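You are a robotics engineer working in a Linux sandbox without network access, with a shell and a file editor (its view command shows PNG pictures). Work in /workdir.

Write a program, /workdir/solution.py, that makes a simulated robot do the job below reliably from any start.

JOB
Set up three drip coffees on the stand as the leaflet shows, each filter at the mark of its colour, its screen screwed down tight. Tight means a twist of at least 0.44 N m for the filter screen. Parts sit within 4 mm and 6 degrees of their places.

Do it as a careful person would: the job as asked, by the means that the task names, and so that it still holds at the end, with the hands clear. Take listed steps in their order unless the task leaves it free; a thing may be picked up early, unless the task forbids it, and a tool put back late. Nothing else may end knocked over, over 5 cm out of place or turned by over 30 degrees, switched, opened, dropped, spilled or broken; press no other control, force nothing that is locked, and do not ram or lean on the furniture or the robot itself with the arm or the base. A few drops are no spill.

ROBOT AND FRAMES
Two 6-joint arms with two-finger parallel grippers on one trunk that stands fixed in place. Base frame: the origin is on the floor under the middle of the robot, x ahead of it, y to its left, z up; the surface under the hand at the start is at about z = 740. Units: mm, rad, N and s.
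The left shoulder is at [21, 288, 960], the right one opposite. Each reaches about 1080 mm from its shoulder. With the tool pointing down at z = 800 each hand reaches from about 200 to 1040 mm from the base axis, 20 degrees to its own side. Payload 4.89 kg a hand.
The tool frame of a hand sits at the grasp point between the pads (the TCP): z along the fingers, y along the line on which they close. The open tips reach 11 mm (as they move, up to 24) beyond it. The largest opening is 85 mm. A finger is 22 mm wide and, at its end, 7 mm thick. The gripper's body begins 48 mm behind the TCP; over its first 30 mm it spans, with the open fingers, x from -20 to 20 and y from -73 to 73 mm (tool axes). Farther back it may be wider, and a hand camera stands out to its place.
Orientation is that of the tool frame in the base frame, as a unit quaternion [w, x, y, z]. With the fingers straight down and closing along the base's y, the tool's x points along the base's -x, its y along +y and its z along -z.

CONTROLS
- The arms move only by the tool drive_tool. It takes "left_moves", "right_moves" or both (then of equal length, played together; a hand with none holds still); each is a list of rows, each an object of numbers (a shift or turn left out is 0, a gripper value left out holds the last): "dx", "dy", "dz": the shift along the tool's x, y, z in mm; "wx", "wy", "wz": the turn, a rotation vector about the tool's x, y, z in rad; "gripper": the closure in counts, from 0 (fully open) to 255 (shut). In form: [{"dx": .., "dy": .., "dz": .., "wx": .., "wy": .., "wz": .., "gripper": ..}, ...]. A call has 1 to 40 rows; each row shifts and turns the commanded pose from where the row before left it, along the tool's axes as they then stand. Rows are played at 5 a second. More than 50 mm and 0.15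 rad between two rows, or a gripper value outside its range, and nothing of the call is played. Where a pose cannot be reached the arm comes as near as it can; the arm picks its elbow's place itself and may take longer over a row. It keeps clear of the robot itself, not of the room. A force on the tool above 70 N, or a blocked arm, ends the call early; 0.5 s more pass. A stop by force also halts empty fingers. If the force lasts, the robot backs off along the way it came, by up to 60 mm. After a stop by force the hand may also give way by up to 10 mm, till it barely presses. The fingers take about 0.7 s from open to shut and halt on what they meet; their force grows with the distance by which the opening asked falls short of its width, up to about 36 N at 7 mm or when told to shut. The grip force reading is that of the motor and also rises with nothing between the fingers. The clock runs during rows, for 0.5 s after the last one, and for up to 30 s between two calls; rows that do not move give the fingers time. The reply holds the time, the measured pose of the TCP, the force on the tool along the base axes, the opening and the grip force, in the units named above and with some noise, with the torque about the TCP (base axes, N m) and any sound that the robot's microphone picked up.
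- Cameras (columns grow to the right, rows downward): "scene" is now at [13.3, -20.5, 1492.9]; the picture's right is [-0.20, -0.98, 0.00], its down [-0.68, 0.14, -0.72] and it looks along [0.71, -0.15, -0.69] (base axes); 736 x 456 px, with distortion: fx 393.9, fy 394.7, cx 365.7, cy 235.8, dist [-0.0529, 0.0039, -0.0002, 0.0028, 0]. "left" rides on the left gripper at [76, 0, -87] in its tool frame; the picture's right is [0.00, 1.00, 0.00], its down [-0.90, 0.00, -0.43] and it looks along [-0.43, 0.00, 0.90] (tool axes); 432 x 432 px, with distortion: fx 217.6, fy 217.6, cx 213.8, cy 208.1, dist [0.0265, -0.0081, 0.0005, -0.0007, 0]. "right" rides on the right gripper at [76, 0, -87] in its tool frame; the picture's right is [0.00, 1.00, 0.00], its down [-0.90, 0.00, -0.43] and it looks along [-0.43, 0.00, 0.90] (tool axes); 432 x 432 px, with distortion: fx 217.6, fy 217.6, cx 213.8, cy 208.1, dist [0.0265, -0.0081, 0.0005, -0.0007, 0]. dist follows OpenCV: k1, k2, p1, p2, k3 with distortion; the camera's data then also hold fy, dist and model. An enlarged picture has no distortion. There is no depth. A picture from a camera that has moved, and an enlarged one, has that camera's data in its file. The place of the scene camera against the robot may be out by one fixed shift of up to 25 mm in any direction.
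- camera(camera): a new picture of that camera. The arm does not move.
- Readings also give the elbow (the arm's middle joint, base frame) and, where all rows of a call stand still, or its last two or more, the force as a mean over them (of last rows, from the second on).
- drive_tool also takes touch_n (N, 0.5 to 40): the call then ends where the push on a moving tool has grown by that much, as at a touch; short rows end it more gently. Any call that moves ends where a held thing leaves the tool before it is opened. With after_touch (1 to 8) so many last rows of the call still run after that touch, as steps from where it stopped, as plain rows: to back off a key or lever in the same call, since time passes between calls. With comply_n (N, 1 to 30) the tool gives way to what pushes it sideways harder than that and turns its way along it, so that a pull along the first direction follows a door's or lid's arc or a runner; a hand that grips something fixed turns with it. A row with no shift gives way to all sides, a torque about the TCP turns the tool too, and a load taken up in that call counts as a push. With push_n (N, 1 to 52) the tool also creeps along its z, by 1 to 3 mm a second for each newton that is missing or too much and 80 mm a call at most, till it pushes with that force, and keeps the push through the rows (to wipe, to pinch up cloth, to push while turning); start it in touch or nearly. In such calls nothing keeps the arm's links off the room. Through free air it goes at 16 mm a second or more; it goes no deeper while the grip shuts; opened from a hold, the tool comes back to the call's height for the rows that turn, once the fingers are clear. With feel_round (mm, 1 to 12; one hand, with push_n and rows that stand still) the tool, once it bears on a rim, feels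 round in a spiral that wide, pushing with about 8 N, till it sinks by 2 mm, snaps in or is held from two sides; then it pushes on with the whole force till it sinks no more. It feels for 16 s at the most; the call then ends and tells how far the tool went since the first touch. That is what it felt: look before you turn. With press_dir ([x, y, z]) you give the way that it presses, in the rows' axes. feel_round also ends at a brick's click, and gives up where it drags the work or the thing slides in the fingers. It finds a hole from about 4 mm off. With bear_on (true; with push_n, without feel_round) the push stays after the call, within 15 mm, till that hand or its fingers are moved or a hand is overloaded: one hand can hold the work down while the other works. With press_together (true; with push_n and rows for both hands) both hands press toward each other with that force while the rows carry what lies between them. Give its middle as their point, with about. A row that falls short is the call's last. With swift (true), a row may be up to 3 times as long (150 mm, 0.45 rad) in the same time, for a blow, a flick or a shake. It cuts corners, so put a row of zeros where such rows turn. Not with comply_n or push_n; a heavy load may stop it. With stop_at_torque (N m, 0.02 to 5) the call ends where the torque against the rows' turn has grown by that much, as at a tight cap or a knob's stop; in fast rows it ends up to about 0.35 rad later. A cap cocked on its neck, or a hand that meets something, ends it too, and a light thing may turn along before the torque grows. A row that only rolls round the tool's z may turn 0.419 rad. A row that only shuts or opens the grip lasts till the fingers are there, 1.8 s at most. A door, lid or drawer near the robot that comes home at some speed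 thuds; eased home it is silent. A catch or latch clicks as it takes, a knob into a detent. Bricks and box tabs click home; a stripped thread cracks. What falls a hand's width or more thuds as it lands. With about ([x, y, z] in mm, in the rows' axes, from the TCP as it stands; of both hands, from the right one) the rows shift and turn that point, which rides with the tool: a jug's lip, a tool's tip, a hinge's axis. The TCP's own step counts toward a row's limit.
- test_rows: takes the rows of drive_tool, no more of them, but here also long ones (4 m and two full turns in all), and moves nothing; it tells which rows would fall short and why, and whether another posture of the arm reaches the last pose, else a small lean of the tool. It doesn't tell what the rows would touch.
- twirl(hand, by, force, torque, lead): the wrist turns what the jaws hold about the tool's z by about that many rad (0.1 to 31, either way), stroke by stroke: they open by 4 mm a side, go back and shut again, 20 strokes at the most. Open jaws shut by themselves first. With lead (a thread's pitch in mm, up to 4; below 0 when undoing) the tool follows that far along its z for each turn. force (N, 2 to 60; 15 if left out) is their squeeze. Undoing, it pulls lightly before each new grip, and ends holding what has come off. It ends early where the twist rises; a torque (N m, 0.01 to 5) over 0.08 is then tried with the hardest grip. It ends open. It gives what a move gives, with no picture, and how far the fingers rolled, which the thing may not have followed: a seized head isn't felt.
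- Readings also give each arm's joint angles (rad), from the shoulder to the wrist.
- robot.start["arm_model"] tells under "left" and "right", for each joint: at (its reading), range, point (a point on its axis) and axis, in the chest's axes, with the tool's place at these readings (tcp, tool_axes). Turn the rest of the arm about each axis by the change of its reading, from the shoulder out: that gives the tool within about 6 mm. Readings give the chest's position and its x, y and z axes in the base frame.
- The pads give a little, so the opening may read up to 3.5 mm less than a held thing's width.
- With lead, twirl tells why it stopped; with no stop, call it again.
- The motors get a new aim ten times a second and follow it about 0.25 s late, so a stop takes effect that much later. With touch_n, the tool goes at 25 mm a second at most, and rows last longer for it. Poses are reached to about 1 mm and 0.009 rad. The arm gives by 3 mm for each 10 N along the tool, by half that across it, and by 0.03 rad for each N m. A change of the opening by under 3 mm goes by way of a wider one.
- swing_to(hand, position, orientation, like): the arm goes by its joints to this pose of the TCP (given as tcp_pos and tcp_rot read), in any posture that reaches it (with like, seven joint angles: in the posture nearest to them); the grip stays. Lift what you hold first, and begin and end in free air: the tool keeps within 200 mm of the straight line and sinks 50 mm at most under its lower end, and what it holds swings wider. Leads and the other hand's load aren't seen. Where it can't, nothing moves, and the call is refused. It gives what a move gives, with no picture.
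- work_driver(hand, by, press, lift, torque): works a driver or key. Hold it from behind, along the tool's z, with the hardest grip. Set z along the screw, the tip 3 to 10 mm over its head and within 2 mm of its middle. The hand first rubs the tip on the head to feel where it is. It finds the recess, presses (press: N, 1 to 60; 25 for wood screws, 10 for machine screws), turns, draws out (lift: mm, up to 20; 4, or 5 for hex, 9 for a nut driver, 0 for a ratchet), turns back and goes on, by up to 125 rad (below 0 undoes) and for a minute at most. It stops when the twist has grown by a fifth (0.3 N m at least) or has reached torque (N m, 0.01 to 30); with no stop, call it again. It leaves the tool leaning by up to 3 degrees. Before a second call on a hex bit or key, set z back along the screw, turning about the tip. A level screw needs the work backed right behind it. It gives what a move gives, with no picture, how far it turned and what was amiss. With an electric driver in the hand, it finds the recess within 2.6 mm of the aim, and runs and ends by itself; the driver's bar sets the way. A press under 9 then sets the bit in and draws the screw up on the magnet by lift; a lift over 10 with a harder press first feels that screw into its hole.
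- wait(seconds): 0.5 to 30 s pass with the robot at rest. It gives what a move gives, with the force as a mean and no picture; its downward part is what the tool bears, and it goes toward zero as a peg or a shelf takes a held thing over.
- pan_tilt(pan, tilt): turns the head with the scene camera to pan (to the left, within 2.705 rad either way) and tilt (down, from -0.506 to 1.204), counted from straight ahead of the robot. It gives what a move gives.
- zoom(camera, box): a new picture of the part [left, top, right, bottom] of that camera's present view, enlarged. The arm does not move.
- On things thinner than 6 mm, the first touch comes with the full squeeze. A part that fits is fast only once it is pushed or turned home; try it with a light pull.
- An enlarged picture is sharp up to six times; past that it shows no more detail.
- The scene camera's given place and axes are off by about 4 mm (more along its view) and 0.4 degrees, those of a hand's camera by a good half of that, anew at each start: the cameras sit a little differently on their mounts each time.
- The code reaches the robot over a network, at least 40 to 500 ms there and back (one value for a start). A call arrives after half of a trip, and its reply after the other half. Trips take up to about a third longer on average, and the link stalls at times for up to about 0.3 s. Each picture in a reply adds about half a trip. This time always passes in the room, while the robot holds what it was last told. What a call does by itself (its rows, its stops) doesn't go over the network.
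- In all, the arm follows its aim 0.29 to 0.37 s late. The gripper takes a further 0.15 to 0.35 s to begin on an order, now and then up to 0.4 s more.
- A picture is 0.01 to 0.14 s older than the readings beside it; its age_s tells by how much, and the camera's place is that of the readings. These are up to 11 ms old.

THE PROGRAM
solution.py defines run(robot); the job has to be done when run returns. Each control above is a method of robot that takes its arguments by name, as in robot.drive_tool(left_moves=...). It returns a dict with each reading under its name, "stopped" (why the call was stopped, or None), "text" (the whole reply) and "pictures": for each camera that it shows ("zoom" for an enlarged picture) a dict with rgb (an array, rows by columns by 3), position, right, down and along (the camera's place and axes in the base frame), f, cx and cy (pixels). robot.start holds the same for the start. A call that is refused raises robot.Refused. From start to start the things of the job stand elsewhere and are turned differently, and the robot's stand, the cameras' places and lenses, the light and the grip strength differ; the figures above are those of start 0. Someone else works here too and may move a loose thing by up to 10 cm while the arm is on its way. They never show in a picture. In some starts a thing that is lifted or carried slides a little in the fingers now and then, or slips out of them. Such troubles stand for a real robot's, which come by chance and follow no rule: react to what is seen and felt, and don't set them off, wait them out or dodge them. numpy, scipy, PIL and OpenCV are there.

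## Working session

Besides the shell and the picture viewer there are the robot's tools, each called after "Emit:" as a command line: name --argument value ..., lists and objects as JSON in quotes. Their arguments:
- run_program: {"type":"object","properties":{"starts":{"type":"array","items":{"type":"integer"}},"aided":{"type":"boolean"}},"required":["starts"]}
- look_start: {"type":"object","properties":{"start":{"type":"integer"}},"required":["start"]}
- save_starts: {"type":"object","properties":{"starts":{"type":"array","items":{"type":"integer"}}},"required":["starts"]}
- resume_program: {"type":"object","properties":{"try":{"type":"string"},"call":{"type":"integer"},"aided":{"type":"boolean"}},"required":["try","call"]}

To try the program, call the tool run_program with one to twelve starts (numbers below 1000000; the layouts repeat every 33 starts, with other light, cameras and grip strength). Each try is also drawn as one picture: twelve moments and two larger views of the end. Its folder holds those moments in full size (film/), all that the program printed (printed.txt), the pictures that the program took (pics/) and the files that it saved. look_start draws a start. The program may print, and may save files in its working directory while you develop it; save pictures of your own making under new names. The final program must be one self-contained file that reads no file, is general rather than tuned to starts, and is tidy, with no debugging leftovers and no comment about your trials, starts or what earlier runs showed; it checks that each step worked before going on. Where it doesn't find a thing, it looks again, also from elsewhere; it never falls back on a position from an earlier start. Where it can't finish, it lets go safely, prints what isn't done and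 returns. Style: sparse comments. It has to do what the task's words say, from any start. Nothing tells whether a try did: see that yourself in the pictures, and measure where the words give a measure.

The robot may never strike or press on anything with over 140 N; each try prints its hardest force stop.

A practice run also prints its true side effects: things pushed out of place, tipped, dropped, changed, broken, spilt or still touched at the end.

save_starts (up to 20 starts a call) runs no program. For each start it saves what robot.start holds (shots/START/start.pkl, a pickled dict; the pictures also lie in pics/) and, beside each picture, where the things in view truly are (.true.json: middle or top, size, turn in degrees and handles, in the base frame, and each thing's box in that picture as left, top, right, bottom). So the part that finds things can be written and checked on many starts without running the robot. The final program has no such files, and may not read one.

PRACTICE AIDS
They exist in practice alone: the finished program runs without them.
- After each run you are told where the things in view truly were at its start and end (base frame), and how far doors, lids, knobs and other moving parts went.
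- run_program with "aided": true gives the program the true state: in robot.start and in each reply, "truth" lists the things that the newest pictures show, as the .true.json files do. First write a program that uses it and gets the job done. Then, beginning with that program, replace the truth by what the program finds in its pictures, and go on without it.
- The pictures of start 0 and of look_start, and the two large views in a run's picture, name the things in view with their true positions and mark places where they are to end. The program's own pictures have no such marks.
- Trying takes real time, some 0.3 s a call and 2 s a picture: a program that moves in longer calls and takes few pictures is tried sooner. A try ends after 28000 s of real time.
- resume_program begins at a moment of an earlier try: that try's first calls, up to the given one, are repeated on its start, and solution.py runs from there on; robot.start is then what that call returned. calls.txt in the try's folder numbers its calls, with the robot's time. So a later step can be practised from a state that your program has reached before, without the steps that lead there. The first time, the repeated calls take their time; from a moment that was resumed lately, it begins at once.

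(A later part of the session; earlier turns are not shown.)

Emit:
run_program --starts '[31,53,54,55,56,57,58,59,60,61,62,63]' --aided true

```text
start 31: the program ran to its end; ended at 1612 s after 832 calls; force stops 0; side effects: none; picture: runs/028_start31/film.png
truly, at the start (base frame, mm): coffee stand middle [825.0, -70.0, 752.0], turned -90.0 degrees; milk glass middle [1012.0, 255.0, 776.0], turned -137.0 degrees; red drip saucer middle [765.0, 245.0, 757.0], turned -90.0 degrees; red filter cup middle [759.0, -597.0, 765.0], turned 117.0 degrees; red filter lid middle [906.0, -406.0, 766.0], turned -86.0 degrees; milk glass middle [859.0, 477.0, 776.0], turned 14.0 degrees; gold drip saucer middle [751.0, 362.0, 757.0], turned 17.0 degrees; gold filter cup middle [685.0, -116.0, 765.0], turned 129.0 degrees; gold filter lid middle [647.0, -334.0, 758.0], turned 61.0 degrees; milk glass middle [836.0, 137.0, 784.0], turned -15.0 degrees; blue drip saucer middle [687.0, -10.0, 749.0], turned -93.0 degrees; blue filter cup middle [881.0, -578.0, 765.0], turned 112.0 degrees; blue filter lid middle [736.0, -498.0, 766.0], turned -97.0 degrees; filter screen middle [811.0, -253.0, 769.0], turned 19.0 degrees; filter screen middle [821.0, -352.0, 769.0], turned -1.0 degrees; filter screen middle [898.0, -496.0, 769.0], turned -40.0 degrees
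truly, at the end (base frame, mm): coffee stand middle [825.0, -70.0, 752.0], turned -90.0 degrees; milk glass middle [834.0, 25.0, 788.0], turned -154.0 degrees; red drip saucer middle [833.0, 25.0, 827.0], turned -19.0 degrees; red filter cup middle [834.0, 25.0, 852.0], turned 160.0 degrees; red filter lid middle [833.0, 25.0, 889.0], turned -55.0 degrees; milk glass middle [834.0, -163.0, 788.0], turned -36.0 degrees; gold drip saucer middle [834.0, -70.0, 827.0], turned 17.0 degrees; gold filter cup middle [833.0, -70.0, 852.0], turned 131.0 degrees; gold filter lid middle [833.0, -68.0, 889.0], turned 76.0 degrees; milk glass middle [834.0, -69.0, 788.0], turned -30.0 degrees; blue drip saucer middle [833.0, -163.0, 827.0], turned -115.0 degrees; blue filter cup middle [833.0, -163.0, 852.0], turned 135.0 degrees; blue filter lid middle [834.0, -163.0, 889.0], turned -66.0 degrees; filter screen middle [833.0, -163.0, 866.0], turned 13.0 degrees; filter screen middle [834.0, 25.0, 866.0], turned 33.0 degrees
#832 twists [[0.59], [0.61], [0.59]]
#832 cpu 129 s, real 2712 s, robot 1612 s, peak 204 MB

start 53: the program ran to its end; ended at 1367 s after 830 calls; force stops 0; side effects: none; picture: runs/028_start53/film.png
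truly, at the start (base frame, mm): coffee stand middle [875.0, -70.0, 752.0], turned -90.0 degrees; milk glass middle [1059.0, 358.0, 776.0], turned 19.0 degrees; red drip saucer middle [743.0, 175.0, 757.0], turned -137.0 degrees; red filter cup middle [870.0, -615.0, 765.0], turned 4.0 degrees; red filter lid middle [685.0, -249.0, 758.0], turned -154.0 degrees; milk glass middle [919.0, 282.0, 784.0], turned -166.0 degrees; gold drip saucer middle [709.0, -30.0, 749.0], turned 93.0 degrees; gold filter cup middle [961.0, -335.0, 773.0], turned 80.0 degrees; gold filter lid middle [784.0, -458.0, 766.0], turned -3.0 degrees; milk glass middle [971.0, 116.0, 784.0], turned 120.0 degrees; blue drip saucer middle [928.0, 438.0, 752.0], turned 130.0 degrees; blue filter cup middle [707.0, -541.0, 765.0], turned 92.0 degrees; blue filter lid middle [690.0, -140.0, 758.0], turned -131.0 degrees; filter screen middle [865.0, -280.0, 769.0], turned -90.0 degrees; filter screen middle [797.0, -378.0, 769.0], turned -118.0 degrees; filter screen middle [901.0, -427.0, 769.0], turned 36.0 degrees
truly, at the end (base frame, mm): coffee stand middle [844.0, -68.0, 752.0], turned -89.0 degrees; milk glass middle [850.0, 26.0, 788.0], turned 44.0 degrees; red drip saucer middle [850.0, 25.0, 827.0], turned -151.0 degrees; red filter cup middle [850.0, 24.0, 852.0], turned 46.0 degrees; red filter lid middle [849.0, 25.0, 889.0], turned -139.0 degrees; milk glass middle [852.0, -163.0, 788.0], turned 157.0 degrees; gold drip saucer middle [852.0, -68.0, 827.0], turned 93.0 degrees; gold filter cup middle [852.0, -69.0, 852.0], turned 95.0 degrees; gold filter lid middle [852.0, -71.0, 889.0], turned 30.0 degrees; milk glass middle [852.0, -68.0, 788.0], turned 104.0 degrees; blue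 drip saucer middle [853.0, -163.0, 827.0], turned 64.0 degrees; blue filter cup middle [852.0, -164.0, 852.0], turned 118.0 degrees; blue filter lid middle [852.0, -165.0, 889.0], turned -130.0 degrees; filter screen middle [852.0, -69.0, 866.0], turned -75.0 degrees
#129 Trouble: the fingers missed the blue saucer
#156 Trouble: stopped in row 3 (left hand): the held thing left the tool; the commanded pose is now the measured one
#830 twists [[0.6], [0.56], [0.61]]
#830 cpu 184 s, real 2416 s, robot 1367 s, peak 255 MB

start 54: the program ran to its end; ended at 1530 s after 676 calls; force stops 0; side effects: none; picture: runs/028_start54/film.png
truly, at the start (base frame, mm): coffee stand middle [825.0, -70.0, 752.0], turned -90.0 degrees; milk glass middle [664.0, 308.0, 780.0], turned 30.0 degrees; red drip saucer middle [946.0, 373.0, 756.0], turned 75.0 degrees; red filter cup middle [1009.0, -363.0, 765.0], turned -152.0 degrees; red filter lid middle [649.0, -442.0, 758.0], turned -80.0 degrees; milk glass middle [646.0, 206.0, 776.0], turned -95.0 degrees; gold drip saucer middle [810.0, 212.0, 757.0], turned 59.0 degrees; gold filter cup middle [938.0, -601.0, 765.0], turned 100.0 degrees; gold filter lid middle [647.0, -528.0, 758.0], turned 104.0 degrees; milk glass middle [956.0, 260.0, 781.0], turned 10.0 degrees; blue drip saucer middle [788.0, 332.0, 757.0], turned -168.0 degrees; blue filter cup middle [648.0, -266.0, 765.0], turned 162.0 degrees; blue filter lid middle [898.0, -269.0, 766.0], turned 10.0 degrees; filter screen middle [808.0, -292.0, 769.0], turned 20.0 degrees; filter screen middle [691.0, -366.0, 769.0], turned -25.0 degrees; filter screen middle [802.0, -477.0, 769.0], turned 131.0 degrees
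truly, at the end (base frame, mm): coffee stand middle [825.0, -70.0, 752.0], turned -90.0 degrees; milk glass middle [834.0, -70.0, 788.0], turned 15.0 degrees; red drip saucer middle [834.0, 23.0, 827.0], turned 101.0 degrees; red filter cup middle [834.0, 24.0, 852.0], turned -124.0 degrees; red filter lid middle [833.0, 24.0, 889.0], turned -49.0 degrees; milk glass middle [833.0, 24.0, 788.0], turned -112.0 degrees; gold drip saucer middle [833.0, -70.0, 827.0], turned 44.0 degrees; gold filter cup middle [834.0, -70.0, 852.0], turned 130.0 degrees; gold filter lid middle [834.0, -69.0, 889.0], turned 150.0 degrees; milk glass middle [834.0, -164.0, 788.0], turned -36.0 degrees; blue drip saucer middle [833.0, -165.0, 827.0], turned 162.0 degrees; blue filter cup middle [833.0, -164.0, 852.0], turned 163.0 degrees; blue filter lid middle [833.0, -164.0, 889.0], turned 10.0 degrees; filter screen middle [833.0, -164.0, 866.0], turned 35.0 degrees
#676 twists [[0.61], [0.62], [0.6]]
#676 cpu 127 s, real 2526 s, robot 1530 s, peak 212 MB

start 55: the program ran to its end; ended at 1393 s after 772 calls; force stops 0; side effects: none; picture: runs/028_start55/film.png
truly, at the start (base frame, mm): coffee stand middle [825.0, -120.0, 752.0], turned -90.0 degrees; milk glass middle [650.0, 134.0, 776.0], turned 31.0 degrees; red drip saucer middle [833.0, 228.0, 757.0], turned -2.0 degrees; red filter cup middle [1080.0, -523.0, 765.0], turned 1.0 degrees; red filter lid middle [664.0, -223.0, 758.0], turned 91.0 degrees; milk glass middle [1019.0, 217.0, 776.0], turned -166.0 degrees; gold drip saucer middle [849.0, 80.0, 757.0], turned -94.0 degrees; gold filter cup middle [649.0, -345.0, 765.0], turned -147.0 degrees; gold filter lid middle [675.0, -566.0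, 763.0], turned -24.0 degrees; milk glass middle [703.0, -25.0, 776.0], turned 104.0 degrees; blue drip saucer middle [751.0, 383.0, 752.0], turned 124.0 degrees; blue filter cup middle [933.0, -329.0, 773.0], turned -108.0 degrees; blue filter lid middle [668.0, -109.0, 758.0], turned 90.0 degrees; filter screen middle [832.0, -332.0, 769.0], turned -7.0 degrees; filter screen middle [835.0, -424.0, 769.0], turned -133.0 degrees; bamboo board middle [815.0, 195.0, 746.0], turned -90.0 degrees
truly, at the end (base frame, mm): coffee stand middle [825.0, -120.0, 752.0], turned -90.0 degrees; milk glass middle [834.0, -213.0, 788.0], turned 0.0 degrees; red drip saucer middle [834.0, -24.0, 827.0], turned -19.0 degrees; red filter cup middle [834.0, -24.0, 852.0], turned 45.0 degrees; red filter lid middle [834.0, -25.0, 889.0], turned 106.0 degrees; milk glass middle [833.0, -24.0, 788.0], turned 169.0 degrees; gold drip saucer middle [833.0, -119.0, 827.0], turned -113.0 degrees; gold filter cup middle [833.0, -120.0, 852.0], turned -135.0 degrees; gold filter lid middle [834.0, -119.0, 889.0], turned 21.0 degrees; milk glass middle [834.0, -118.0, 788.0], turned 87.0 degrees; blue drip saucer middle [833.0, -213.0, 827.0], turned 78.0 degrees; blue filter cup middle [833.0, -214.0, 852.0], turned -94.0 degrees; blue filter lid middle [834.0, -214.0, 889.0], turned 89.0 degrees; filter screen middle [833.0, -214.0, 866.0], turned 6.0 degrees; filter screen middle [833.0, -120.0, 866.0], turned -112.0 degrees
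#35 Trouble: stopped in row 12 (left hand): the held thing left the tool; the commanded pose is now the measured one
#772 twists [[0.61], [0.65], [0.57]]
#772 cpu 193 s, real 2457 s, robot 1393 s, peak 253 MB

start 56: the program ran to its end; ended at 1217 s after 746 calls; force stops 0; side effects: none; picture: runs/028_start56/film.png
truly, at the start (base frame, mm): coffee stand middle [825.0, -70.0, 752.0], turned -90.0 degrees; milk glass middle [674.0, 379.0, 781.0], turned 164.0 degrees; red drip saucer middle [765.0, 245.0, 757.0], turned -90.0 degrees; red filter cup middle [857.0, -476.0, 773.0], turned -129.0 degrees; red filter lid middle [751.0, -508.0, 766.0], turned -175.0 degrees; milk glass middle [858.0, 285.0, 784.0], turned 30.0 degrees; gold drip saucer middle [651.0, 92.0, 750.0], turned -151.0 degrees; gold filter cup middle [1068.0, -485.0, 765.0], turned -64.0 degrees; gold filter lid middle [729.0, -277.0, 766.0], turned -91.0 degrees; milk glass middle [906.0, 117.0, 784.0], turned 56.0 degrees; blue drip saucer middle [985.0, 280.0, 749.0], turned -89.0 degrees; blue filter cup middle [657.0, -304.0, 765.0], turned -98.0 degrees; blue filter lid middle [659.0, -62.0, 758.0], turned -174.0 degrees; filter screen middle [887.0, -280.0, 769.0], turned -100.0 degrees; filter screen middle [815.0, -385.0, 769.0], turned -90.0 degrees; filter screen middle [640.0, -422.0, 761.0], turned -175.0 degrees
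truly, at the end (base frame, mm): coffee stand middle [825.0, -70.0, 752.0], turned -90.0 degrees; milk glass middle [834.0, -164.0, 788.0], turned 134.0 degrees; red drip saucer middle [833.0, 25.0, 827.0], turned -105.0 degrees; red filter cup middle [833.0, 25.0, 852.0], turned -98.0 degrees; red filter lid middle [834.0, 25.0, 889.0], turned -145.0 degrees; milk glass middle [834.0, -70.0, 788.0], turned 14.0 degrees; gold drip saucer middle [834.0, -69.0, 827.0], turned 178.0 degrees; gold filter cup middle [834.0, -69.0, 852.0], turned -20.0 degrees; gold filter lid middle [835.0, -70.0, 889.0], turned -77.0 degrees; milk glass middle [834.0, 24.0, 788.0], turned 55.0 degrees; blue drip saucer middle [834.0, -164.0, 827.0], turned -121.0 degrees; blue filter cup middle [834.0, -164.0, 852.0], turned -83.0 degrees; blue filter lid middle [833.0, -164.0, 889.0], turned -174.0 degrees; filter screen middle [834.0, -164.0, 866.0], turned -86.0 degrees
#746 twists [[0.64], [0.64], [0.6]]
#746 cpu 136 s, real 2158 s, robot 1217 s, peak 202 MB

start 57: the program ran to its end; ended at 1294 s after 743 calls; force stops 0; side effects: none; picture: runs/028_start57/film.png
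truly, at the start (base frame, mm): coffee stand middle [795.0, -118.0, 752.0], turned -176.0 degrees; milk glass middle [1029.0, 267.0, 776.0], turned 145.0 degrees; red drip saucer middle [765.0, 145.0, 757.0], turned -90.0 degrees; red filter cup middle [751.0, -459.0, 773.0], turned -148.0 degrees; red filter lid middle [831.0, -602.0, 766.0], turned -10.0 degrees; milk glass middle [665.0, 64.0, 780.0], turned 43.0 degrees; gold drip saucer middle [814.0, 260.0, 757.0], turned 114.0 degrees; gold filter cup middle [921.0, -380.0, 773.0], turned -90.0 degrees; gold filter lid middle [947.0, -581.0, 766.0], turned -30.0 degrees; milk glass middle [989.0, 151.0, 776.0], turned -171.0 degrees; blue drip saucer middle [907.0, 38.0, 757.0], turned 30.0 degrees; blue filter cup middle [844.0, -258.0, 765.0], turned 57.0 degrees; blue filter lid middle [621.0, -435.0, 758.0], turned 35.0 degrees; filter screen middle [740.0, -355.0, 769.0], turned 171.0 degrees; filter screen middle [887.0, -488.0, 769.0], turned 41.0 degrees; filter screen middle [659.0, -536.0, 761.0], turned 101.0 degrees
truly, at the end (base frame, mm): coffee stand middle [795.0, -117.0, 752.0], turned -176.0 degrees; milk glass middle [795.0, -125.0, 788.0], turned 120.0 degrees; red drip saucer middle [890.0, -118.0, 827.0], turned -114.0 degrees; red filter cup middle [890.0, -116.0, 852.0], turned -125.0 degrees; red filter lid middle [890.0, -115.0, 889.0], turned 19.0 degrees; milk glass middle [702.0, -130.0, 788.0], turned 25.0 degrees; gold drip saucer middle [796.0, -124.0, 827.0], turned 67.0 degrees; gold filter cup middle [796.0, -124.0, 852.0], turned -76.0 degrees; gold filter lid middle [797.0, -124.0, 889.0], turned 0.0 degrees; milk glass middle [890.0, -118.0, 788.0], turned 156.0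 degrees; blue drip saucer middle [702.0, -131.0, 827.0], turned -55.0 degrees; blue filter cup middle [702.0, -131.0, 852.0], turned 70.0 degrees; blue filter lid middle [702.0, -131.0, 889.0], turned 65.0 degrees
#743 twists [[0.61], [0.59], [0.58]]
#743 cpu 132 s, real 2308 s, robot 1294 s, peak 204 MB

start 58: the program ran to its end; ended at 1298 s after 638 calls; force stops 0; side effects: none; picture: runs/028_start58/film.png
truly, at the start (base frame, mm): coffee stand middle [825.0, -120.0, 752.0], turned -90.0 degrees; milk glass middle [1089.0, 250.0, 776.0], turned -80.0 degrees; red drip saucer middle [837.0, 277.0, 757.0], turned -18.0 degrees; red filter cup middle [918.0, -341.0, 773.0], turned -166.0 degrees; red filter lid middle [996.0, -617.0, 758.0], turned -34.0 degrees; milk glass middle [938.0, 204.0, 784.0], turned -61.0 degrees; gold drip saucer middle [698.0, -46.0, 749.0], turned -78.0 degrees; gold filter cup middle [641.0, -444.0, 765.0], turned -95.0 degrees; gold filter lid middle [739.0, -661.0, 758.0], turned 48.0 degrees; milk glass middle [707.0, -180.0, 776.0], turned -177.0 degrees; blue drip saucer middle [719.0, 306.0, 757.0], turned -60.0 degrees; blue filter cup middle [1012.0, -455.0, 765.0], turned -85.0 degrees; blue filter lid middle [902.0, -439.0, 766.0], turned -80.0 degrees; filter screen middle [795.0, -353.0, 769.0], turned 85.0 degrees; filter screen middle [815.0, -435.0, 769.0], turned -90.0 degrees; filter screen middle [647.0, -537.0, 761.0], turned -74.0 degrees
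truly, at the end (base frame, mm): coffee stand middle [825.0, -120.0, 752.0], turned -90.0 degrees; milk glass middle [834.0, -120.0, 788.0], turned -100.0 degrees; red drip saucer middle [833.0, -26.0, 827.0], turned -34.0 degrees; red filter cup middle [833.0, -26.0, 852.0], turned -151.0 degrees; red filter lid middle [834.0, -27.0, 889.0], turned 11.0 degrees; milk glass middle [834.0, -213.0, 788.0], turned -93.0 degrees; gold drip saucer middle [833.0, -120.0, 827.0], turned -94.0 degrees; gold filter cup middle [833.0, -120.0, 852.0], turned -66.0 degrees; gold filter lid middle [832.0, -120.0, 889.0], turned 93.0 degrees; milk glass middle [833.0, -25.0, 788.0], turned -163.0 degrees; blue drip saucer middle [833.0, -213.0, 827.0], turned -92.0 degrees; blue filter cup middle [832.0, -214.0, 852.0], turned -72.0 degrees; blue filter lid middle [832.0, -214.0, 889.0], turned -66.0 degrees; filter screen middle [833.0, -120.0, 866.0], turned 104.0 degrees
#638 twists [[0.63], [0.63], [0.61]]
#638 cpu 128 s, real 2284 s, robot 1298 s, peak 202 MB

start 59: the program ran to its end; ended at 947 s after 408 calls; force stops 0; side effects: none; picture: runs/028_start59/film.png
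truly, at the start (base frame, mm): coffee stand middle [873.0, -48.0, 752.0], turned 156.0 degrees; milk glass middle [974.0, 379.0, 784.0], turned -160.0 degrees; red drip saucer middle [1068.0, 261.0, 749.0], turned 36.0 degrees; red filter cup middle [1093.0, -530.0, 765.0], turned -109.0 degrees; red filter lid middle [722.0, -203.0, 761.0], turned 93.0 degrees; milk glass middle [756.0, 472.0, 776.0], turned 156.0 degrees; gold drip saucer middle [800.0, 130.0, 757.0], turned 114.0 degrees; gold filter cup middle [865.0, -369.0, 773.0], turned -27.0 degrees; gold filter lid middle [1080.0, -350.0, 758.0], turned -108.0 degrees; milk glass middle [698.0, 184.0, 776.0], turned -5.0 degrees; blue drip saucer middle [836.0, 297.0, 757.0], turned 153.0 degrees; blue filter cup middle [703.0, -382.0, 765.0], turned -68.0 degrees; blue filter lid middle [784.0, -474.0, 766.0], turned 166.0 degrees; filter screen middle [865.0, -280.0, 769.0], turned -90.0 degrees; filter screen middle [928.0, -467.0, 769.0], turned -102.0 degrees; filter screen middle [865.0, -490.0, 769.0], turned -90.0 degrees
truly, at the end (base frame, mm): coffee stand middle [764.0, -69.0, 752.0], turned 120.0 degrees; milk glass middle [710.0, 8.0, 788.0], turned 169.0 degrees; red drip saucer middle [805.0, -154.0, 827.0], turned -9.0 degrees; red filter cup middle [804.0, -155.0, 852.0], turned -78.0 degrees; red filter lid middle [722.0, -203.0, 761.0], turned 93.0 degrees; milk glass middle [804.0, -155.0, 788.0], turned 111.0 degrees; gold drip saucer middle [759.0, -73.0, 827.0], turned 98.0 degrees; gold filter cup middle [759.0, -71.0, 852.0], turned 1.0 degrees; gold filter lid middle [1080.0, -350.0, 758.0], turned -108.0 degrees; milk glass middle [758.0, -73.0, 788.0], turned -20.0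 degrees; blue drip saucer middle [710.0, 8.0, 827.0], turned 123.0 degrees; blue filter cup middle [710.0, 9.0, 852.0], turned -39.0 degrees; blue filter lid middle [784.0, -474.0, 766.0], turned 166.0 degrees; filter screen middle [865.0, -280.0, 769.0], turned -90.0 degrees; filter screen middle [928.0, -467.0, 769.0], turned -102.0 degrees; filter screen middle [804.0, -155.0, 871.0], turned -60.0 degrees
#306 Trouble: the left hand did not get there
#322 Trouble: the left hand did not get there
#340 Trouble: the left hand did not get there
#357 Trouble: the left hand did not get there
#373 Trouble: the left hand did not get there
#389 Trouble: the left hand did not get there
#406 Trouble: the left hand did not get there
#406 Giving up.
#408 Not done at well 1: lid, screwing the screen tight
#408 Not done at well 2: screen, lid, screwing the screen tight
#408 Not done at well 3: screen, lid, screwing the screen tight
#408 twists [[], [], []]
#408 cpu 194 s, real 1372 s, robot 947 s, peak 270 MB

start 60: the program ran to its end; ended at 1165 s after 725 calls; force stops 0; side effects: none; picture: runs/028_start60/film.png
truly, at the start (base frame, mm): coffee stand middle [825.0, -120.0, 752.0], turned -90.0 degrees; milk glass middle [988.0, 197.0, 776.0], turned 25.0 degrees; red drip saucer middle [638.0, 211.0, 749.0], turned -157.0 degrees; red filter cup middle [938.0, -541.0, 773.0], turned -89.0 degrees; red filter lid middle [703.0, -308.0, 766.0], turned -107.0 degrees; milk glass middle [763.0, 418.0, 776.0], turned 13.0 degrees; gold drip saucer middle [686.0, 5.0, 752.0], turned -100.0 degrees; gold filter cup middle [996.0, -411.0, 765.0], turned -40.0 degrees; gold filter lid middle [709.0, -388.0, 766.0], turned -1.0 degrees; milk glass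 middle [897.0, 190.0, 784.0], turned -168.0 degrees; blue drip saucer middle [801.0, 178.0, 757.0], turned -177.0 degrees; blue filter cup middle [908.0, -639.0, 765.0], turned -124.0 degrees; blue filter lid middle [690.0, -124.0, 758.0], turned 44.0 degrees; filter screen middle [878.0, -301.0, 769.0], turned -74.0 degrees; filter screen middle [817.0, -386.0, 769.0], turned 125.0 degrees; filter screen middle [668.0, -577.0, 765.0], turned -111.0 degrees
truly, at the end (base frame, mm): coffee stand middle [825.0, -120.0, 752.0], turned -90.0 degrees; milk glass middle [833.0, -24.0, 788.0], turned 9.0 degrees; red drip saucer middle [832.0, -25.0, 827.0], turned -174.0 degrees; red filter cup middle [832.0, -25.0, 852.0], turned -62.0 degrees; red filter lid middle [832.0, -25.0, 889.0], turned -92.0 degrees; milk glass middle [833.0, -213.0, 788.0], turned -32.0 degrees; gold drip saucer middle [832.0, -120.0, 827.0], turned -116.0 degrees; gold filter cup middle [832.0, -121.0, 852.0], turned -12.0 degrees; gold filter lid middle [832.0, -121.0, 889.0], turned 14.0 degrees; milk glass middle [832.0, -119.0, 788.0], turned 176.0 degrees; blue drip saucer middle [833.0, -213.0, 827.0], turned 166.0 degrees; blue filter cup middle [832.0, -213.0, 852.0], turned -97.0 degrees; blue filter lid middle [833.0, -213.0, 889.0], turned 44.0 degrees; filter screen middle [832.0, -213.0, 866.0], turned -61.0 degrees
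#725 twists [[0.58], [0.61], [0.59]]
#725 cpu 132 s, real 2168 s, robot 1165 s, peak 215 MB

start 61: the program ran to its end; ended at 1176 s after 710 calls; force stops 0; side effects: none; picture: runs/028_start61/film.png
truly, at the start (base frame, mm): coffee stand middle [825.0, -170.0, 752.0], turned -90.0 degrees; milk glass middle [925.0, 268.0, 784.0], turned -52.0 degrees; red drip saucer middle [881.0, 136.0, 757.0], turned 113.0 degrees; red filter cup middle [781.0, -583.0, 773.0], turned -166.0 degrees; red filter lid middle [646.0, -328.0, 758.0], turned -15.0 degrees; milk glass middle [666.0, -24.0, 776.0], turned 132.0 degrees; gold drip saucer middle [736.0, 113.0, 757.0], turned -58.0 degrees; gold filter cup middle [649.0, -453.0, 765.0], turned 127.0 degrees; gold filter lid middle [642.0, -627.0, 758.0], turned -95.0 degrees; milk glass middle [710.0, -198.0, 776.0], turned -103.0 degrees; blue drip saucer middle [746.0, 226.0, 757.0], turned 5.0 degrees; blue filter cup middle [1086.0, -481.0, 765.0], turned -103.0 degrees; blue filter lid middle [930.0, -566.0, 766.0], turned 11.0 degrees; filter screen middle [826.0, -361.0, 769.0], turned 111.0 degrees; filter screen middle [834.0, -467.0, 769.0], turned 179.0 degrees; filter screen middle [780.0, -700.0, 761.0], turned 35.0 degrees
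truly, at the end (base frame, mm): coffee stand middle [815.0, -168.0, 752.0], turned -89.0 degrees; milk glass middle [824.0, -263.0, 788.0], turned -113.0 degrees; red drip saucer middle [821.0, -74.0, 827.0], turned 99.0 degrees; red filter cup middle [821.0, -75.0, 852.0], turned -122.0 degrees; red filter lid middle [820.0, -75.0, 889.0], turned -1.0 degrees; milk glass middle [824.0, -168.0, 788.0], turned 115.0 degrees; gold drip saucer middle [823.0, -168.0, 827.0], turned -74.0 degrees; gold filter cup middle [822.0, -168.0, 852.0], turned 156.0 degrees; gold filter lid middle [822.0, -167.0, 889.0], turned -51.0 degrees; milk glass middle [822.0, -73.0, 788.0], turned -89.0 degrees; blue drip saucer middle [825.0, -263.0, 827.0], turned -10.0 degrees; blue filter cup middle [824.0, -262.0, 852.0], turned -86.0 degrees; blue filter lid middle [825.0, -261.0, 889.0], turned 28.0 degrees
#710 twists [[0.6], [0.63], [0.64]]
#710 cpu 130 s, real 2083 s, robot 1176 s, peak 225 MB

start 62: the program ran to its end; ended at 1554 s after 801 calls; force stops 0; side effects: none; picture: runs/028_start62/film.png
truly, at the start (base frame, mm): coffee stand middle [875.0, -70.0, 752.0], turned -90.0 degrees; milk glass middle [963.0, 324.0, 784.0], turned -31.0 degrees; red drip saucer middle [815.0, 245.0, 757.0], turned -90.0 degrees; red filter cup middle [780.0, -599.0, 765.0], turned -151.0 degrees; red filter lid middle [744.0, -159.0, 758.0], turned -142.0 degrees; milk glass middle [820.0, 139.0, 784.0], turned 11.0 degrees; gold drip saucer middle [723.0, 137.0, 754.0], turned 179.0 degrees; gold filter cup middle [666.0, -279.0, 765.0], turned -28.0 degrees; gold filter lid middle [949.0, -600.0, 758.0], turned 132.0 degrees; milk glass middle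 [701.0, 255.0, 776.0], turned 22.0 degrees; blue drip saucer middle [1076.0, 395.0, 749.0], turned 145.0 degrees; blue filter cup middle [967.0, -371.0, 773.0], turned 33.0 degrees; blue filter lid middle [735.0, 18.0, 758.0], turned -63.0 degrees; filter screen middle [928.0, -274.0, 769.0], turned -84.0 degrees; filter screen middle [731.0, -376.0, 767.0], turned 39.0 degrees; filter screen middle [874.0, -459.0, 769.0], turned 113.0 degrees
truly, at the end (base frame, mm): coffee stand middle [845.0, -70.0, 752.0], turned -90.0 degrees; milk glass middle [853.0, -162.0, 788.0], turned -78.0 degrees; red drip saucer middle [854.0, 25.0, 827.0], turned -105.0 degrees; red filter cup middle [853.0, 25.0, 852.0], turned -104.0 degrees; red filter lid middle [853.0, 25.0, 889.0], turned -141.0 degrees; milk glass middle [854.0, 24.0, 788.0], turned 10.0 degrees; gold drip saucer middle [852.0, -68.0, 827.0], turned 129.0 degrees; gold filter cup middle [852.0, -69.0, 852.0], turned -15.0 degrees; gold filter lid middle [852.0, -68.0, 889.0], turned 162.0 degrees; milk glass middle [853.0, -69.0, 788.0], turned 5.0 degrees; blue drip saucer middle [852.0, -163.0, 827.0], turned 127.0 degrees; blue filter cup middle [852.0, -164.0, 852.0], turned 45.0 degrees; blue filter lid middle [853.0, -162.0, 889.0], turned -78.0 degrees
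#801 twists [[0.59], [0.56], [0.63]]
#801 cpu 138 s, real 2573 s, robot 1553 s, peak 205 MB

start 63: the program ran to its end; ended at 1327 s after 721 calls; force stops 0; side effects: none; picture: runs/028_start63/film.png
truly, at the start (base frame, mm): coffee stand middle [825.0, -70.0, 752.0], turned -90.0 degrees; milk glass middle [889.0, 318.0, 784.0], turned -44.0 degrees; red drip saucer middle [744.0, 236.0, 757.0], turned -60.0 degrees; red filter cup middle [852.0, -480.0, 773.0], turned 165.0 degrees; red filter lid middle [685.0, -100.0, 758.0], turned -65.0 degrees; milk glass middle [1102.0, 195.0, 776.0], turned 172.0 degrees; gold drip saucer middle [665.0, 106.0, 751.0], turned -116.0 degrees; gold filter cup middle [901.0, -280.0, 773.0], turned -90.0 degrees; gold filter lid middle [636.0, -522.0, 758.0], turned -50.0 degrees; milk glass middle [682.0, -4.0, 776.0], turned -46.0 degrees; blue drip saucer middle [738.0, 434.0, 752.0], turned 1.0 degrees; blue filter cup middle [1010.0, -366.0, 765.0], turned -137.0 degrees; blue filter lid middle [760.0, -403.0, 766.0], turned -57.0 degrees; filter screen middle [819.0, -314.0, 769.0], turned -179.0 degrees; filter screen middle [846.0, -395.0, 769.0], turned -131.0 degrees; filter screen middle [754.0, -506.0, 769.0], turned -4.0 degrees
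truly, at the end (base frame, mm): coffee stand middle [825.0, -70.0, 752.0], turned -90.0 degrees; milk glass middle [833.0, -165.0, 788.0], turned -80.0 degrees; red drip saucer middle [833.0, 26.0, 827.0], turned -75.0 degrees; red filter cup middle [833.0, 25.0, 852.0], turned -166.0 degrees; red filter lid middle [832.0, 25.0, 889.0], turned -65.0 degrees; milk glass middle [833.0, -70.0, 788.0], turned 140.0 degrees; gold drip saucer middle [833.0, -69.0, 827.0], turned -177.0 degrees; gold filter cup middle [832.0, -68.0, 852.0], turned -75.0 degrees; gold filter lid middle [832.0, -68.0, 889.0], turned -5.0 degrees; milk glass middle [833.0, 25.0, 788.0], turned -47.0 degrees; blue drip saucer middle [832.0, -164.0, 827.0], turned -47.0 degrees; blue filter cup middle [833.0, -163.0, 852.0], turned -129.0 degrees; blue filter lid middle [834.0, -164.0, 889.0], turned -43.0 degrees; filter screen middle [833.0, -163.0, 866.0], turned -172.0 degrees; filter screen middle [833.0, 25.0, 866.0], turned -93.0 degrees
#721 twists [[0.62], [0.61], [0.58]]
#721 cpu 131 s, real 2351 s, robot 1327 s, peak 204 MB
```

```bash
cd /workdir; grep -n "BRING\|stand_move\|TIGHTEN\|screwing\|Trouble\|STOP\|SWING" runs/028_start59/log.txt | cut -c1-220; grep -n "TIGHTEN" -A14 runs/028_start59/log.txt | cut -c1-330 | head -60; sed -n 296,308p runs/028_start59/calls.txt; python3 dev/off.py runs/028_start*/log.txt | tail -2; grep -h "CENTRE\|centred" runs/028_start{31,53,57}/log.txt | cut -c1-250
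```

```text
10:   88/ 193 #27 BRING [873.36 -48.29 752.     0.     0.     2.72]
11:  stand_move 15 [-110.    -20.      0.      0.      0.     -0.63] []
202:  599/ 975 #302 TIGHTEN 0
203:  screwing 14.2 right holder z [ 0.89  0.39 -0.24] [   0. -330.] -90
204:Trouble: the left hand did not get there
217:  645/1024 #318 TIGHTEN 0
218:  screwing 34.2 right holder z [ 0.89  0.39 -0.24] [   0. -330.] -90
219:Trouble: the left hand did not get there
232:  698/1080 #335 TIGHTEN 0
233:  screwing 54.2 right holder z [ 0.89  0.39 -0.24] [   0. -330.] -90
234:Trouble: the left hand did not get there
247:  756/1146 #353 TIGHTEN 0
248:  screwing 74.3 right holder z [ 0.89  0.39 -0.24] [   0. -330.] -90
249:Trouble: the left hand did not get there
262:  810/1217 #369 TIGHTEN 0
263:  screwing 94.2 right holder z [ 0.89  0.39 -0.24] [   0. -330.] -90
264:Trouble: the left hand did not get there
277:  864/1284 #385 TIGHTEN 0
278:  screwing 114.2 right holder z [ 0.89  0.39 -0.24] [   0. -330.] -90
279:Trouble: the left hand did not get there
292:  919/1348 #401 TIGHTEN 0
293:  screwing 134.1 right holder z [ 0.89  0.39 -0.24] [   0. -330.] -90
294:Trouble: the left hand did not get there
297:Not done at well 1: lid, screwing the screen tight
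298:Not done at well 2: screen, lid, screwing the screen tight
299:Not done at well 3: screen, lid, screwing the screen tight
202:  599/ 975 #302 TIGHTEN 0
203-  screwing 14.2 right holder z [ 0.89  0.39 -0.24] [   0. -330.] -90
204-Trouble: the left hand did not get there
205-  620/1006 #313 stand [764.66 -69.18  -4.19] ['red', 'gold', 'blue'] table [659.27 -69.03   0.  ] leaflet [1068.82, -68.87, 0.0] boards [[865.99, 247.85, 0.01], [865.0, -385.33, -0.01]] missing [] mount [ 6.7  8.2 -5.2]
206-  truth []
207-  loose [('blue lid', [787.0, -477.0, 763.0], 1), ('red lid', [720.0, -203.0, 763.0], 7), ('screen', [930.0, -469.0, 766.0], 1), ('screen', [867.0, -282.0, 766.0], 1), ('gold lid', [1072.0, -349.0, 763.0], 1)]
208-  620/1006 #313 SEARCH
209-  620/1006 #313 REVIEW
210-  #315 refine STANDING gold cup 0.72 [760.  -71.2 851.9] moved [ 0.1  0.2 -0.1] tilt 0.2 truth d=[ 1.  -0.2 -0.1] tilt 0
211-  #315 refine LOOSE gold cup 0.74 [761.1 -70.5 850.4] moved [ 1.1  0.9 -1.6] tilt 1.1 truth d=[ 2.1  0.5 -1.6] tilt 0
212-  #318 refine STANDING blue cup 0.89 [711.4   8.4 851.2] moved [ 0.5 -0.1 -0.8] tilt 0.4 truth d=[ 1.4 -0.6 -0.8] tilt 0
213-  #318 refine LOOSE blue cup 0.91 [711.5   8.4 851.2] moved [ 0.7 -0.1 -0.8] tilt 0.5 truth d=[ 1.5 -0.6 -0.8] tilt 0
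214-  645/1024 #318 stand [764.66 -69.18  -4.19] ['red', 'gold', 'blue'] table [659.27 -69.03   0.  ] leaflet [1068.82, -68.87, 0.0] boards [[865.99, 247.85, 0.01], [865.0, -385.33, -0.01]] missing [] mount [ 6.7  8.2 -5.2]
215-  truth []
216-  loose [('blue lid', [787.0, -477.0, 763.0], 1), ('red lid', [720.0, -203.0, 763.0], 7), ('screen', [930.0, -469.0, 766.0], 1), ('screen', [867.0, -282.0, 766.0], 1), ('gold lid', [1072.0, -349.0, 763.0], 1)]
217:  645/1024 #318 TIGHTEN 0
218-  screwing 34.2 right holder z [ 0.89  0.39 -0.24] [   0. -330.] -90
219-Trouble: the left hand did not get there
220-  672/1059 #329 stand [764.66 -69.18  -4.19] ['red', 'gold', 'blue'] table [659.27 -69.03   0.  ] leaflet [1068.83, -68.9, 0.0] boards [[865.95, 247.75, 0.0], [865.08, -385.36, -0.01]] missing [] mount [ 6.7  8.2 -5.2]
221-  truth []
222-  loose [('blue lid', [787.0, -477.0, 763.0], 1), ('red lid', [720.0, -203.0, 763.0], 7), ('screen', [930.0, -470.0, 766.0], 1), ('screen', [869.0, -282.0, 766.0], 2), ('gold lid', [1072.0, -349.0, 763.0], 2)]
223-  672/1059 #329 SEARCH
224-  672/1059 #329 REVIEW
225-  #331 refine STANDING gold cup 0.72 [759.9 -71.2 851.9] moved [-0.2  0.  -0.1] tilt 0.2 truth d=[ 0.9 -0.2 -0.1] tilt 0
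226-  #331 refine LOOSE gold cup 0.74 [760.9 -70.5 850.5] moved [ 0.8  0.7 -1.5] tilt 1.1 truth d=[ 1.9  0.5 -1.5] tilt 0
227-  #335 refine STANDING blue cup 0.90 [711.3   8.4 851.4] moved [-0.2  0.  -0.6] tilt 0.3 truth d=[ 1.3 -0.6 -0.6] tilt 0
228-  #335 refine LOOSE blue cup 0.92 [711.4   8.3 851.1] moved [ 0.  -0.1 -0.9] tilt 0.5 truth d=[ 1.4 -0.7 -0.9] tilt 0
229-  698/1080 #335 stand [764.66 -69.18  -4.19] ['red', 'gold', 'blue'] table [659.27 -69.03   0.  ] leaflet [1068.83, -68.9, 0.0] boards [[865.95, 247.75, 0.0], [865.08, -385.36, -0.01]] missing [] mount [ 6.7  8.2 -5.2]
230-  truth []
231-  loose [('blue lid', [787.0, -477.0, 763.0], 1), ('red lid', [720.0, -203.0, 763.0], 7), ('screen', [930.0, -470.0, 766.0], 1), ('screen', [869.0, -282.0, 766.0], 2), ('gold lid', [1072.0, -349.0, 763.0], 2)]
232:  698/1080 #335 TIGHTEN 0
233-  screwing 54.2 right holder z [ 0.89  0.39 -0.24] [   0. -330.] -90
234-Trouble: the left hand did not get there
235-  729/1123 #348 stand [764.66 -69.18  -4.19] ['red', 'gold', 'blue'] table [659.27 -69.03   0.  ] leaflet [1068.83, -68.89, 0.0] boards [[865.9, 247.82, 0.01], [865.04, -385.46, -0.01]] missing [] mount [ 6.7  8.2 -5.2]
236-  truth []
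237-  loose [('blue lid', [787.0, -477.0, 763.0], 1), ('red lid', [720.0, -203.0, 763.0], 7), ('screen', [930.0, -470.0, 766.0], 0), ('screen', [867.0, -282.0, 766.0], 1), ('gold lid', [1072.0, -349.0, 763.0], 1)]
238-  729/1123 #348 SEARCH
239-  729/1123 #348 REVIEW
240-  #350 refine STANDING gold cup 0.75 [759.8 -71.3 852.2] moved [-0.1 -0.1  0.2] tilt 0.3 truth d=[ 0.8 -0.3  0.2] tilt 0
241-  #350 refine LOOSE gold cup 0.77 [760.9 -70.7 850.7] moved [ 1.   0.5 -1.3] tilt 1.1 truth d=[ 1.9  0.3 -1.3] tilt 0
242-  #353 refine STANDING blue cup 0.90 [711.1   8.3 851.4] moved [-0.1 -0.1 -0.6] tilt 0.3 truth d=[ 1.1 -0.7 -0.6] tilt 0
243-  #353 refine LOOSE blue cup 0.92 [711.4   8.3 851.1] moved [ 0.1 -0.1 -0.9] tilt 0.5 truth d=[ 1.4 -0.7 -0.9] tilt 0
244-  756/1146 #353 stand [764.66 -69.18  -4.19] ['red', 'gold', 'blue'] table [659.27 -69.03   0.  ] leaflet [1068.83, -68.89, 0.0] boards [[865.9, 247.82, 0.01], [865.04, -385.46, -0.01]] missing [] mount [ 6.7  8.2 -5.2]
245-  truth []
246-  loose [('blue lid', [787.0, -477.0, 763.0], 1), ('red lid', [720.0, -203.0, 763.0], 7), ('screen', [930.0, -470.0, 766.0], 0), ('screen', [867.0, -282.0, 766.0], 1), ('gold lid', [1072.0, -349.0, 763.0], 1)]
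247:  756/1146 #353 TIGHTEN 0
248-  screwing 74.3 right holder z [ 0.89  0.39 -0.24] [   0. -330.] -90
249-Trouble: the left hand did not get there
250-  784/1193 #364 stand [764.66 -69.18  -4.19] ['red', 'gold', 'blue'] table [659.27 -69.03   0.  ] leaflet [1068.83, -68.89, 0.0] boards [[866.06, 247.86, 0.01], [865.06, -385.58, -0.01]] missing [] mount [ 6.7  8.2 -5.2]
251-  truth []
252-  loose [('blue lid', [787.0, -477.0, 763.0], 1), ('red lid', [720.0, -203.0, 763.0], 7), ('screen', [930.0, -469.0, 766.0], 1), ('screen', [868.0, -282.0, 766.0], 1), ('gold lid', [1072.0, -349.0, 763.0], 2)]
253-  784/1193 #364 SEARCH
254-  784/1193 #364 REVIEW
255-  #366 refine STANDING gold cup 0.72 [759.9 -71.3 851.8] moved [ 0.2  0.  -0.2] tilt 0.2 truth d=[ 0.9 -0.3 -0.2] tilt 0
256-  #366 refine LOOSE gold cup 0.75 [760.9 -70.6 850.6] moved [ 1.2  0.6 -1.4] tilt 1.2 truth d=[ 1.9  0.4 -1.4] tilt 0
257-  #369 refine STANDING blue cup 0.90 [711.3   8.4 851.3] moved [ 0.2  0.  -0.7] tilt 0.4 truth d=[ 1.3 -0.6 -0.7] tilt 0
258-  #369 refine LOOSE blue cup 0.92 [711.4   8.4 851.2] moved [ 0.3  0.  -0.8] tilt 0.5 truth d=[ 1.4 -0.6 -0.8] tilt 0
259-  810/1217 #369 stand [764.66 -69.18  -4.19] ['red', 'gold', 'blue'] table [659.27 -69.03   0.  ] leaflet [1068.83, -68.89, 0.0] boards [[866.06, 247.86, 0.01], [865.06, -385.58, -0.01]] missing [] mount [ 6.7  8.2 -5.2]
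260-  truth []
261-  loose [('blue lid', [787.0, -477.0, 763.0], 1), ('red lid', [720.0, -203.0, 763.0], 7), ('screen', [930.0, -469.0, 766.0], 1), ('screen', [868.0, -282.0, 766.0], 1), ('gold lid', [1072.0, -349.0, 763.0], 2)]
296 589.3 s drive_tool
297 590.5 s drive_tool
298 591.8 s drive_tool
299 593.0 s drive_tool
300 595.3 s drive_tool
301 597.0 s drive_tool
302 598.9 s drive_tool
303 600.9 s drive_tool
304 602.5 s drive_tool
305 607.0 s drive_tool
306 608.0 s drive_tool
307 612.4 s drive_tool
308 618.5 s drive_tool
rms true [ 1.0  1.3  2.0  1.2  1.8] max [ 1.9  2.5  3.8  2.7  4.8] steps [ 1.1  1.5  2.2  1.2]
rms est [ 0.8  1.2  1.8  1.1  1.4] max [ 1.6  2.7  3.9  2.3  3.6] steps [ 1.1  1.2  2.0  1.0]
  850/1434 #424 CENTRE 0 ([('ass', [0.8, 0.8], 788.0, 0), ('cer', [1.8, 0.8], 827.0, 0), ('cup', [2.8, 1.8], 852.0, 0), ('een', [2.8, 1.8], 866.0, 0)], 424)
  centred ([('ass', [0.8, 0.8], 788.0, 0), ('cer', [-0.2, -0.2], 827.0, 0), ('cup', [0.8, 0.8], 852.0, 0), ('een', [0.8, 0.8], 866.0, 0)], 441)
 1088/1894 #543 CENTRE 1 ([('cer', [1.7, -0.2], 827.0, 0), ('cup', [1.7, 0.8], 852.0, 0), ('ass', [0.7, 0.8], 788.0, 0), ('een', [1.7, 0.8], 866.0, 0)], 543)
  centred ([('cer', [0.7, -0.2], 827.0, 0), ('cup', [-0.3, -0.2], 852.0, 0), ('ass', [0.7, 0.8], 788.0, 0), ('een', [-0.3, -0.2], 866.0, 0)], 557)
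 1383/2468 #708 CENTRE 2 ([('ass', [0.5, 0.8], 788.0, 0), ('cer', [1.5, -0.2], 827.0, 0), ('cup', [2.5, -1.2], 852.0, 0), ('een', [2.5, -1.2], 866.0, 0)], 708)
  centred ([('ass', [0.5, 0.8], 788.0, 0), ('cer', [-0.5, 0.8], 827.0, 0), ('cup', [-0.5, 0.8], 852.0, 0), ('een', [-0.5, 0.8], 866.0, 0)], 724)
  812/1453 #460 CENTRE 0 ([('ass', [-0.8, 1.1], 788.0, 0), ('cer', [-1.8, 1.1], 827.0, 0), ('cup', [-2.8, 1.1], 852.0, 0), ('een', [-2.8, 1.1], 866.0, 0)], 460)
  centred ([('ass', [-0.8, 1.1], 788.0, 0), ('cer', [-0.8, 0.1], 827.0, 0), ('cup', [-0.8, -0.9], 852.0, 0), ('een', [-0.8, -0.9], 866.0, 0)], 480)
 1020/1878 #601 CENTRE 1 ([('cer', [0.5, 0.1], 827.0, 0), ('cup', [1.5, -0.9], 852.0, 0), ('ass', [0.5, 1.1], 788.0, 0), ('een', [1.5, -0.9], 866.0, 0)], 601)
  centred ([('cer', [0.5, 1.1], 827.0, 0), ('cup', [0.5, 0.1], 852.0, 0), ('ass', [0.5, 1.1], 788.0, 0), ('een', [0.5, 0.1], 866.0, 0)], 621)
 1207/2219 #721 CENTRE 2 ([('ass', [-0.1, 0.1], 788.0, 0), ('cer', [-0.1, -0.9], 827.0, 0), ('cup', [-0.1, -1.9], 852.0, 0), ('een', [-0.1, -1.9], 866.0, 0)], 721)
  centred ([('ass', [-0.1, 0.1], 788.0, 0), ('cer', [-0.1, 0.1], 827.0, 0), ('cup', [-0.1, -0.9], 852.0, 0), ('een', [-0.1, -0.9], 866.0, 0)], 741)
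  703/1254 #380 CENTRE 0 ([('cer', [0.9, 0.1], 827.0, 0), ('cup', [0.9, 1.1], 852.0, 0), ('ass', [0.9, -0.9], 788.0, 0), ('een', [0.9, 1.1], 866.0, 0)], 380)
  centred ([('cer', [-0.1, -0.9], 827.0, 0), ('cup', [-0.1, 0.1], 852.0, 0), ('ass', [0.9, -0.9], 788.0, 0), ('een', [-0.1, 0.1], 866.0, 0)], 398)
  906/1681 #502 CENTRE 1 ([('ass', [-0.4, -1.1], 788.0, 0), ('cer', [-0.4, -2.1], 827.0, 0), ('cup', [-0.4, -3.1], 852.0, 0), ('een', [-0.4, -3.1], 866.0, 0)], 502)
  centred ([('ass', [-0.4, -1.1], 788.0, 0), ('cer', [0.6, -0.1], 827.0, 0), ('cup', [0.6, -0.1], 852.0, 0), ('een', [0.6, -0.1], 866.0, 0)], 517)
 1119/2091 #638 CENTRE 2 ([('ass', [0.4, 0.7], 788.0, 0), ('cer', [-0.6, -0.3], 827.0, 0), ('cup', [0.4, -0.3], 852.0, 0), ('een', [0.4, -0.3], 866.0, 0)], 638)
  centred ([('ass', [0.4, 0.7], 788.0, 0), ('cer', [0.4, -0.3], 827.0, 0), ('cup', [0.4, -0.3], 852.0, 0), ('een', [0.4, -0.3], 866.0, 0)], 653)
```

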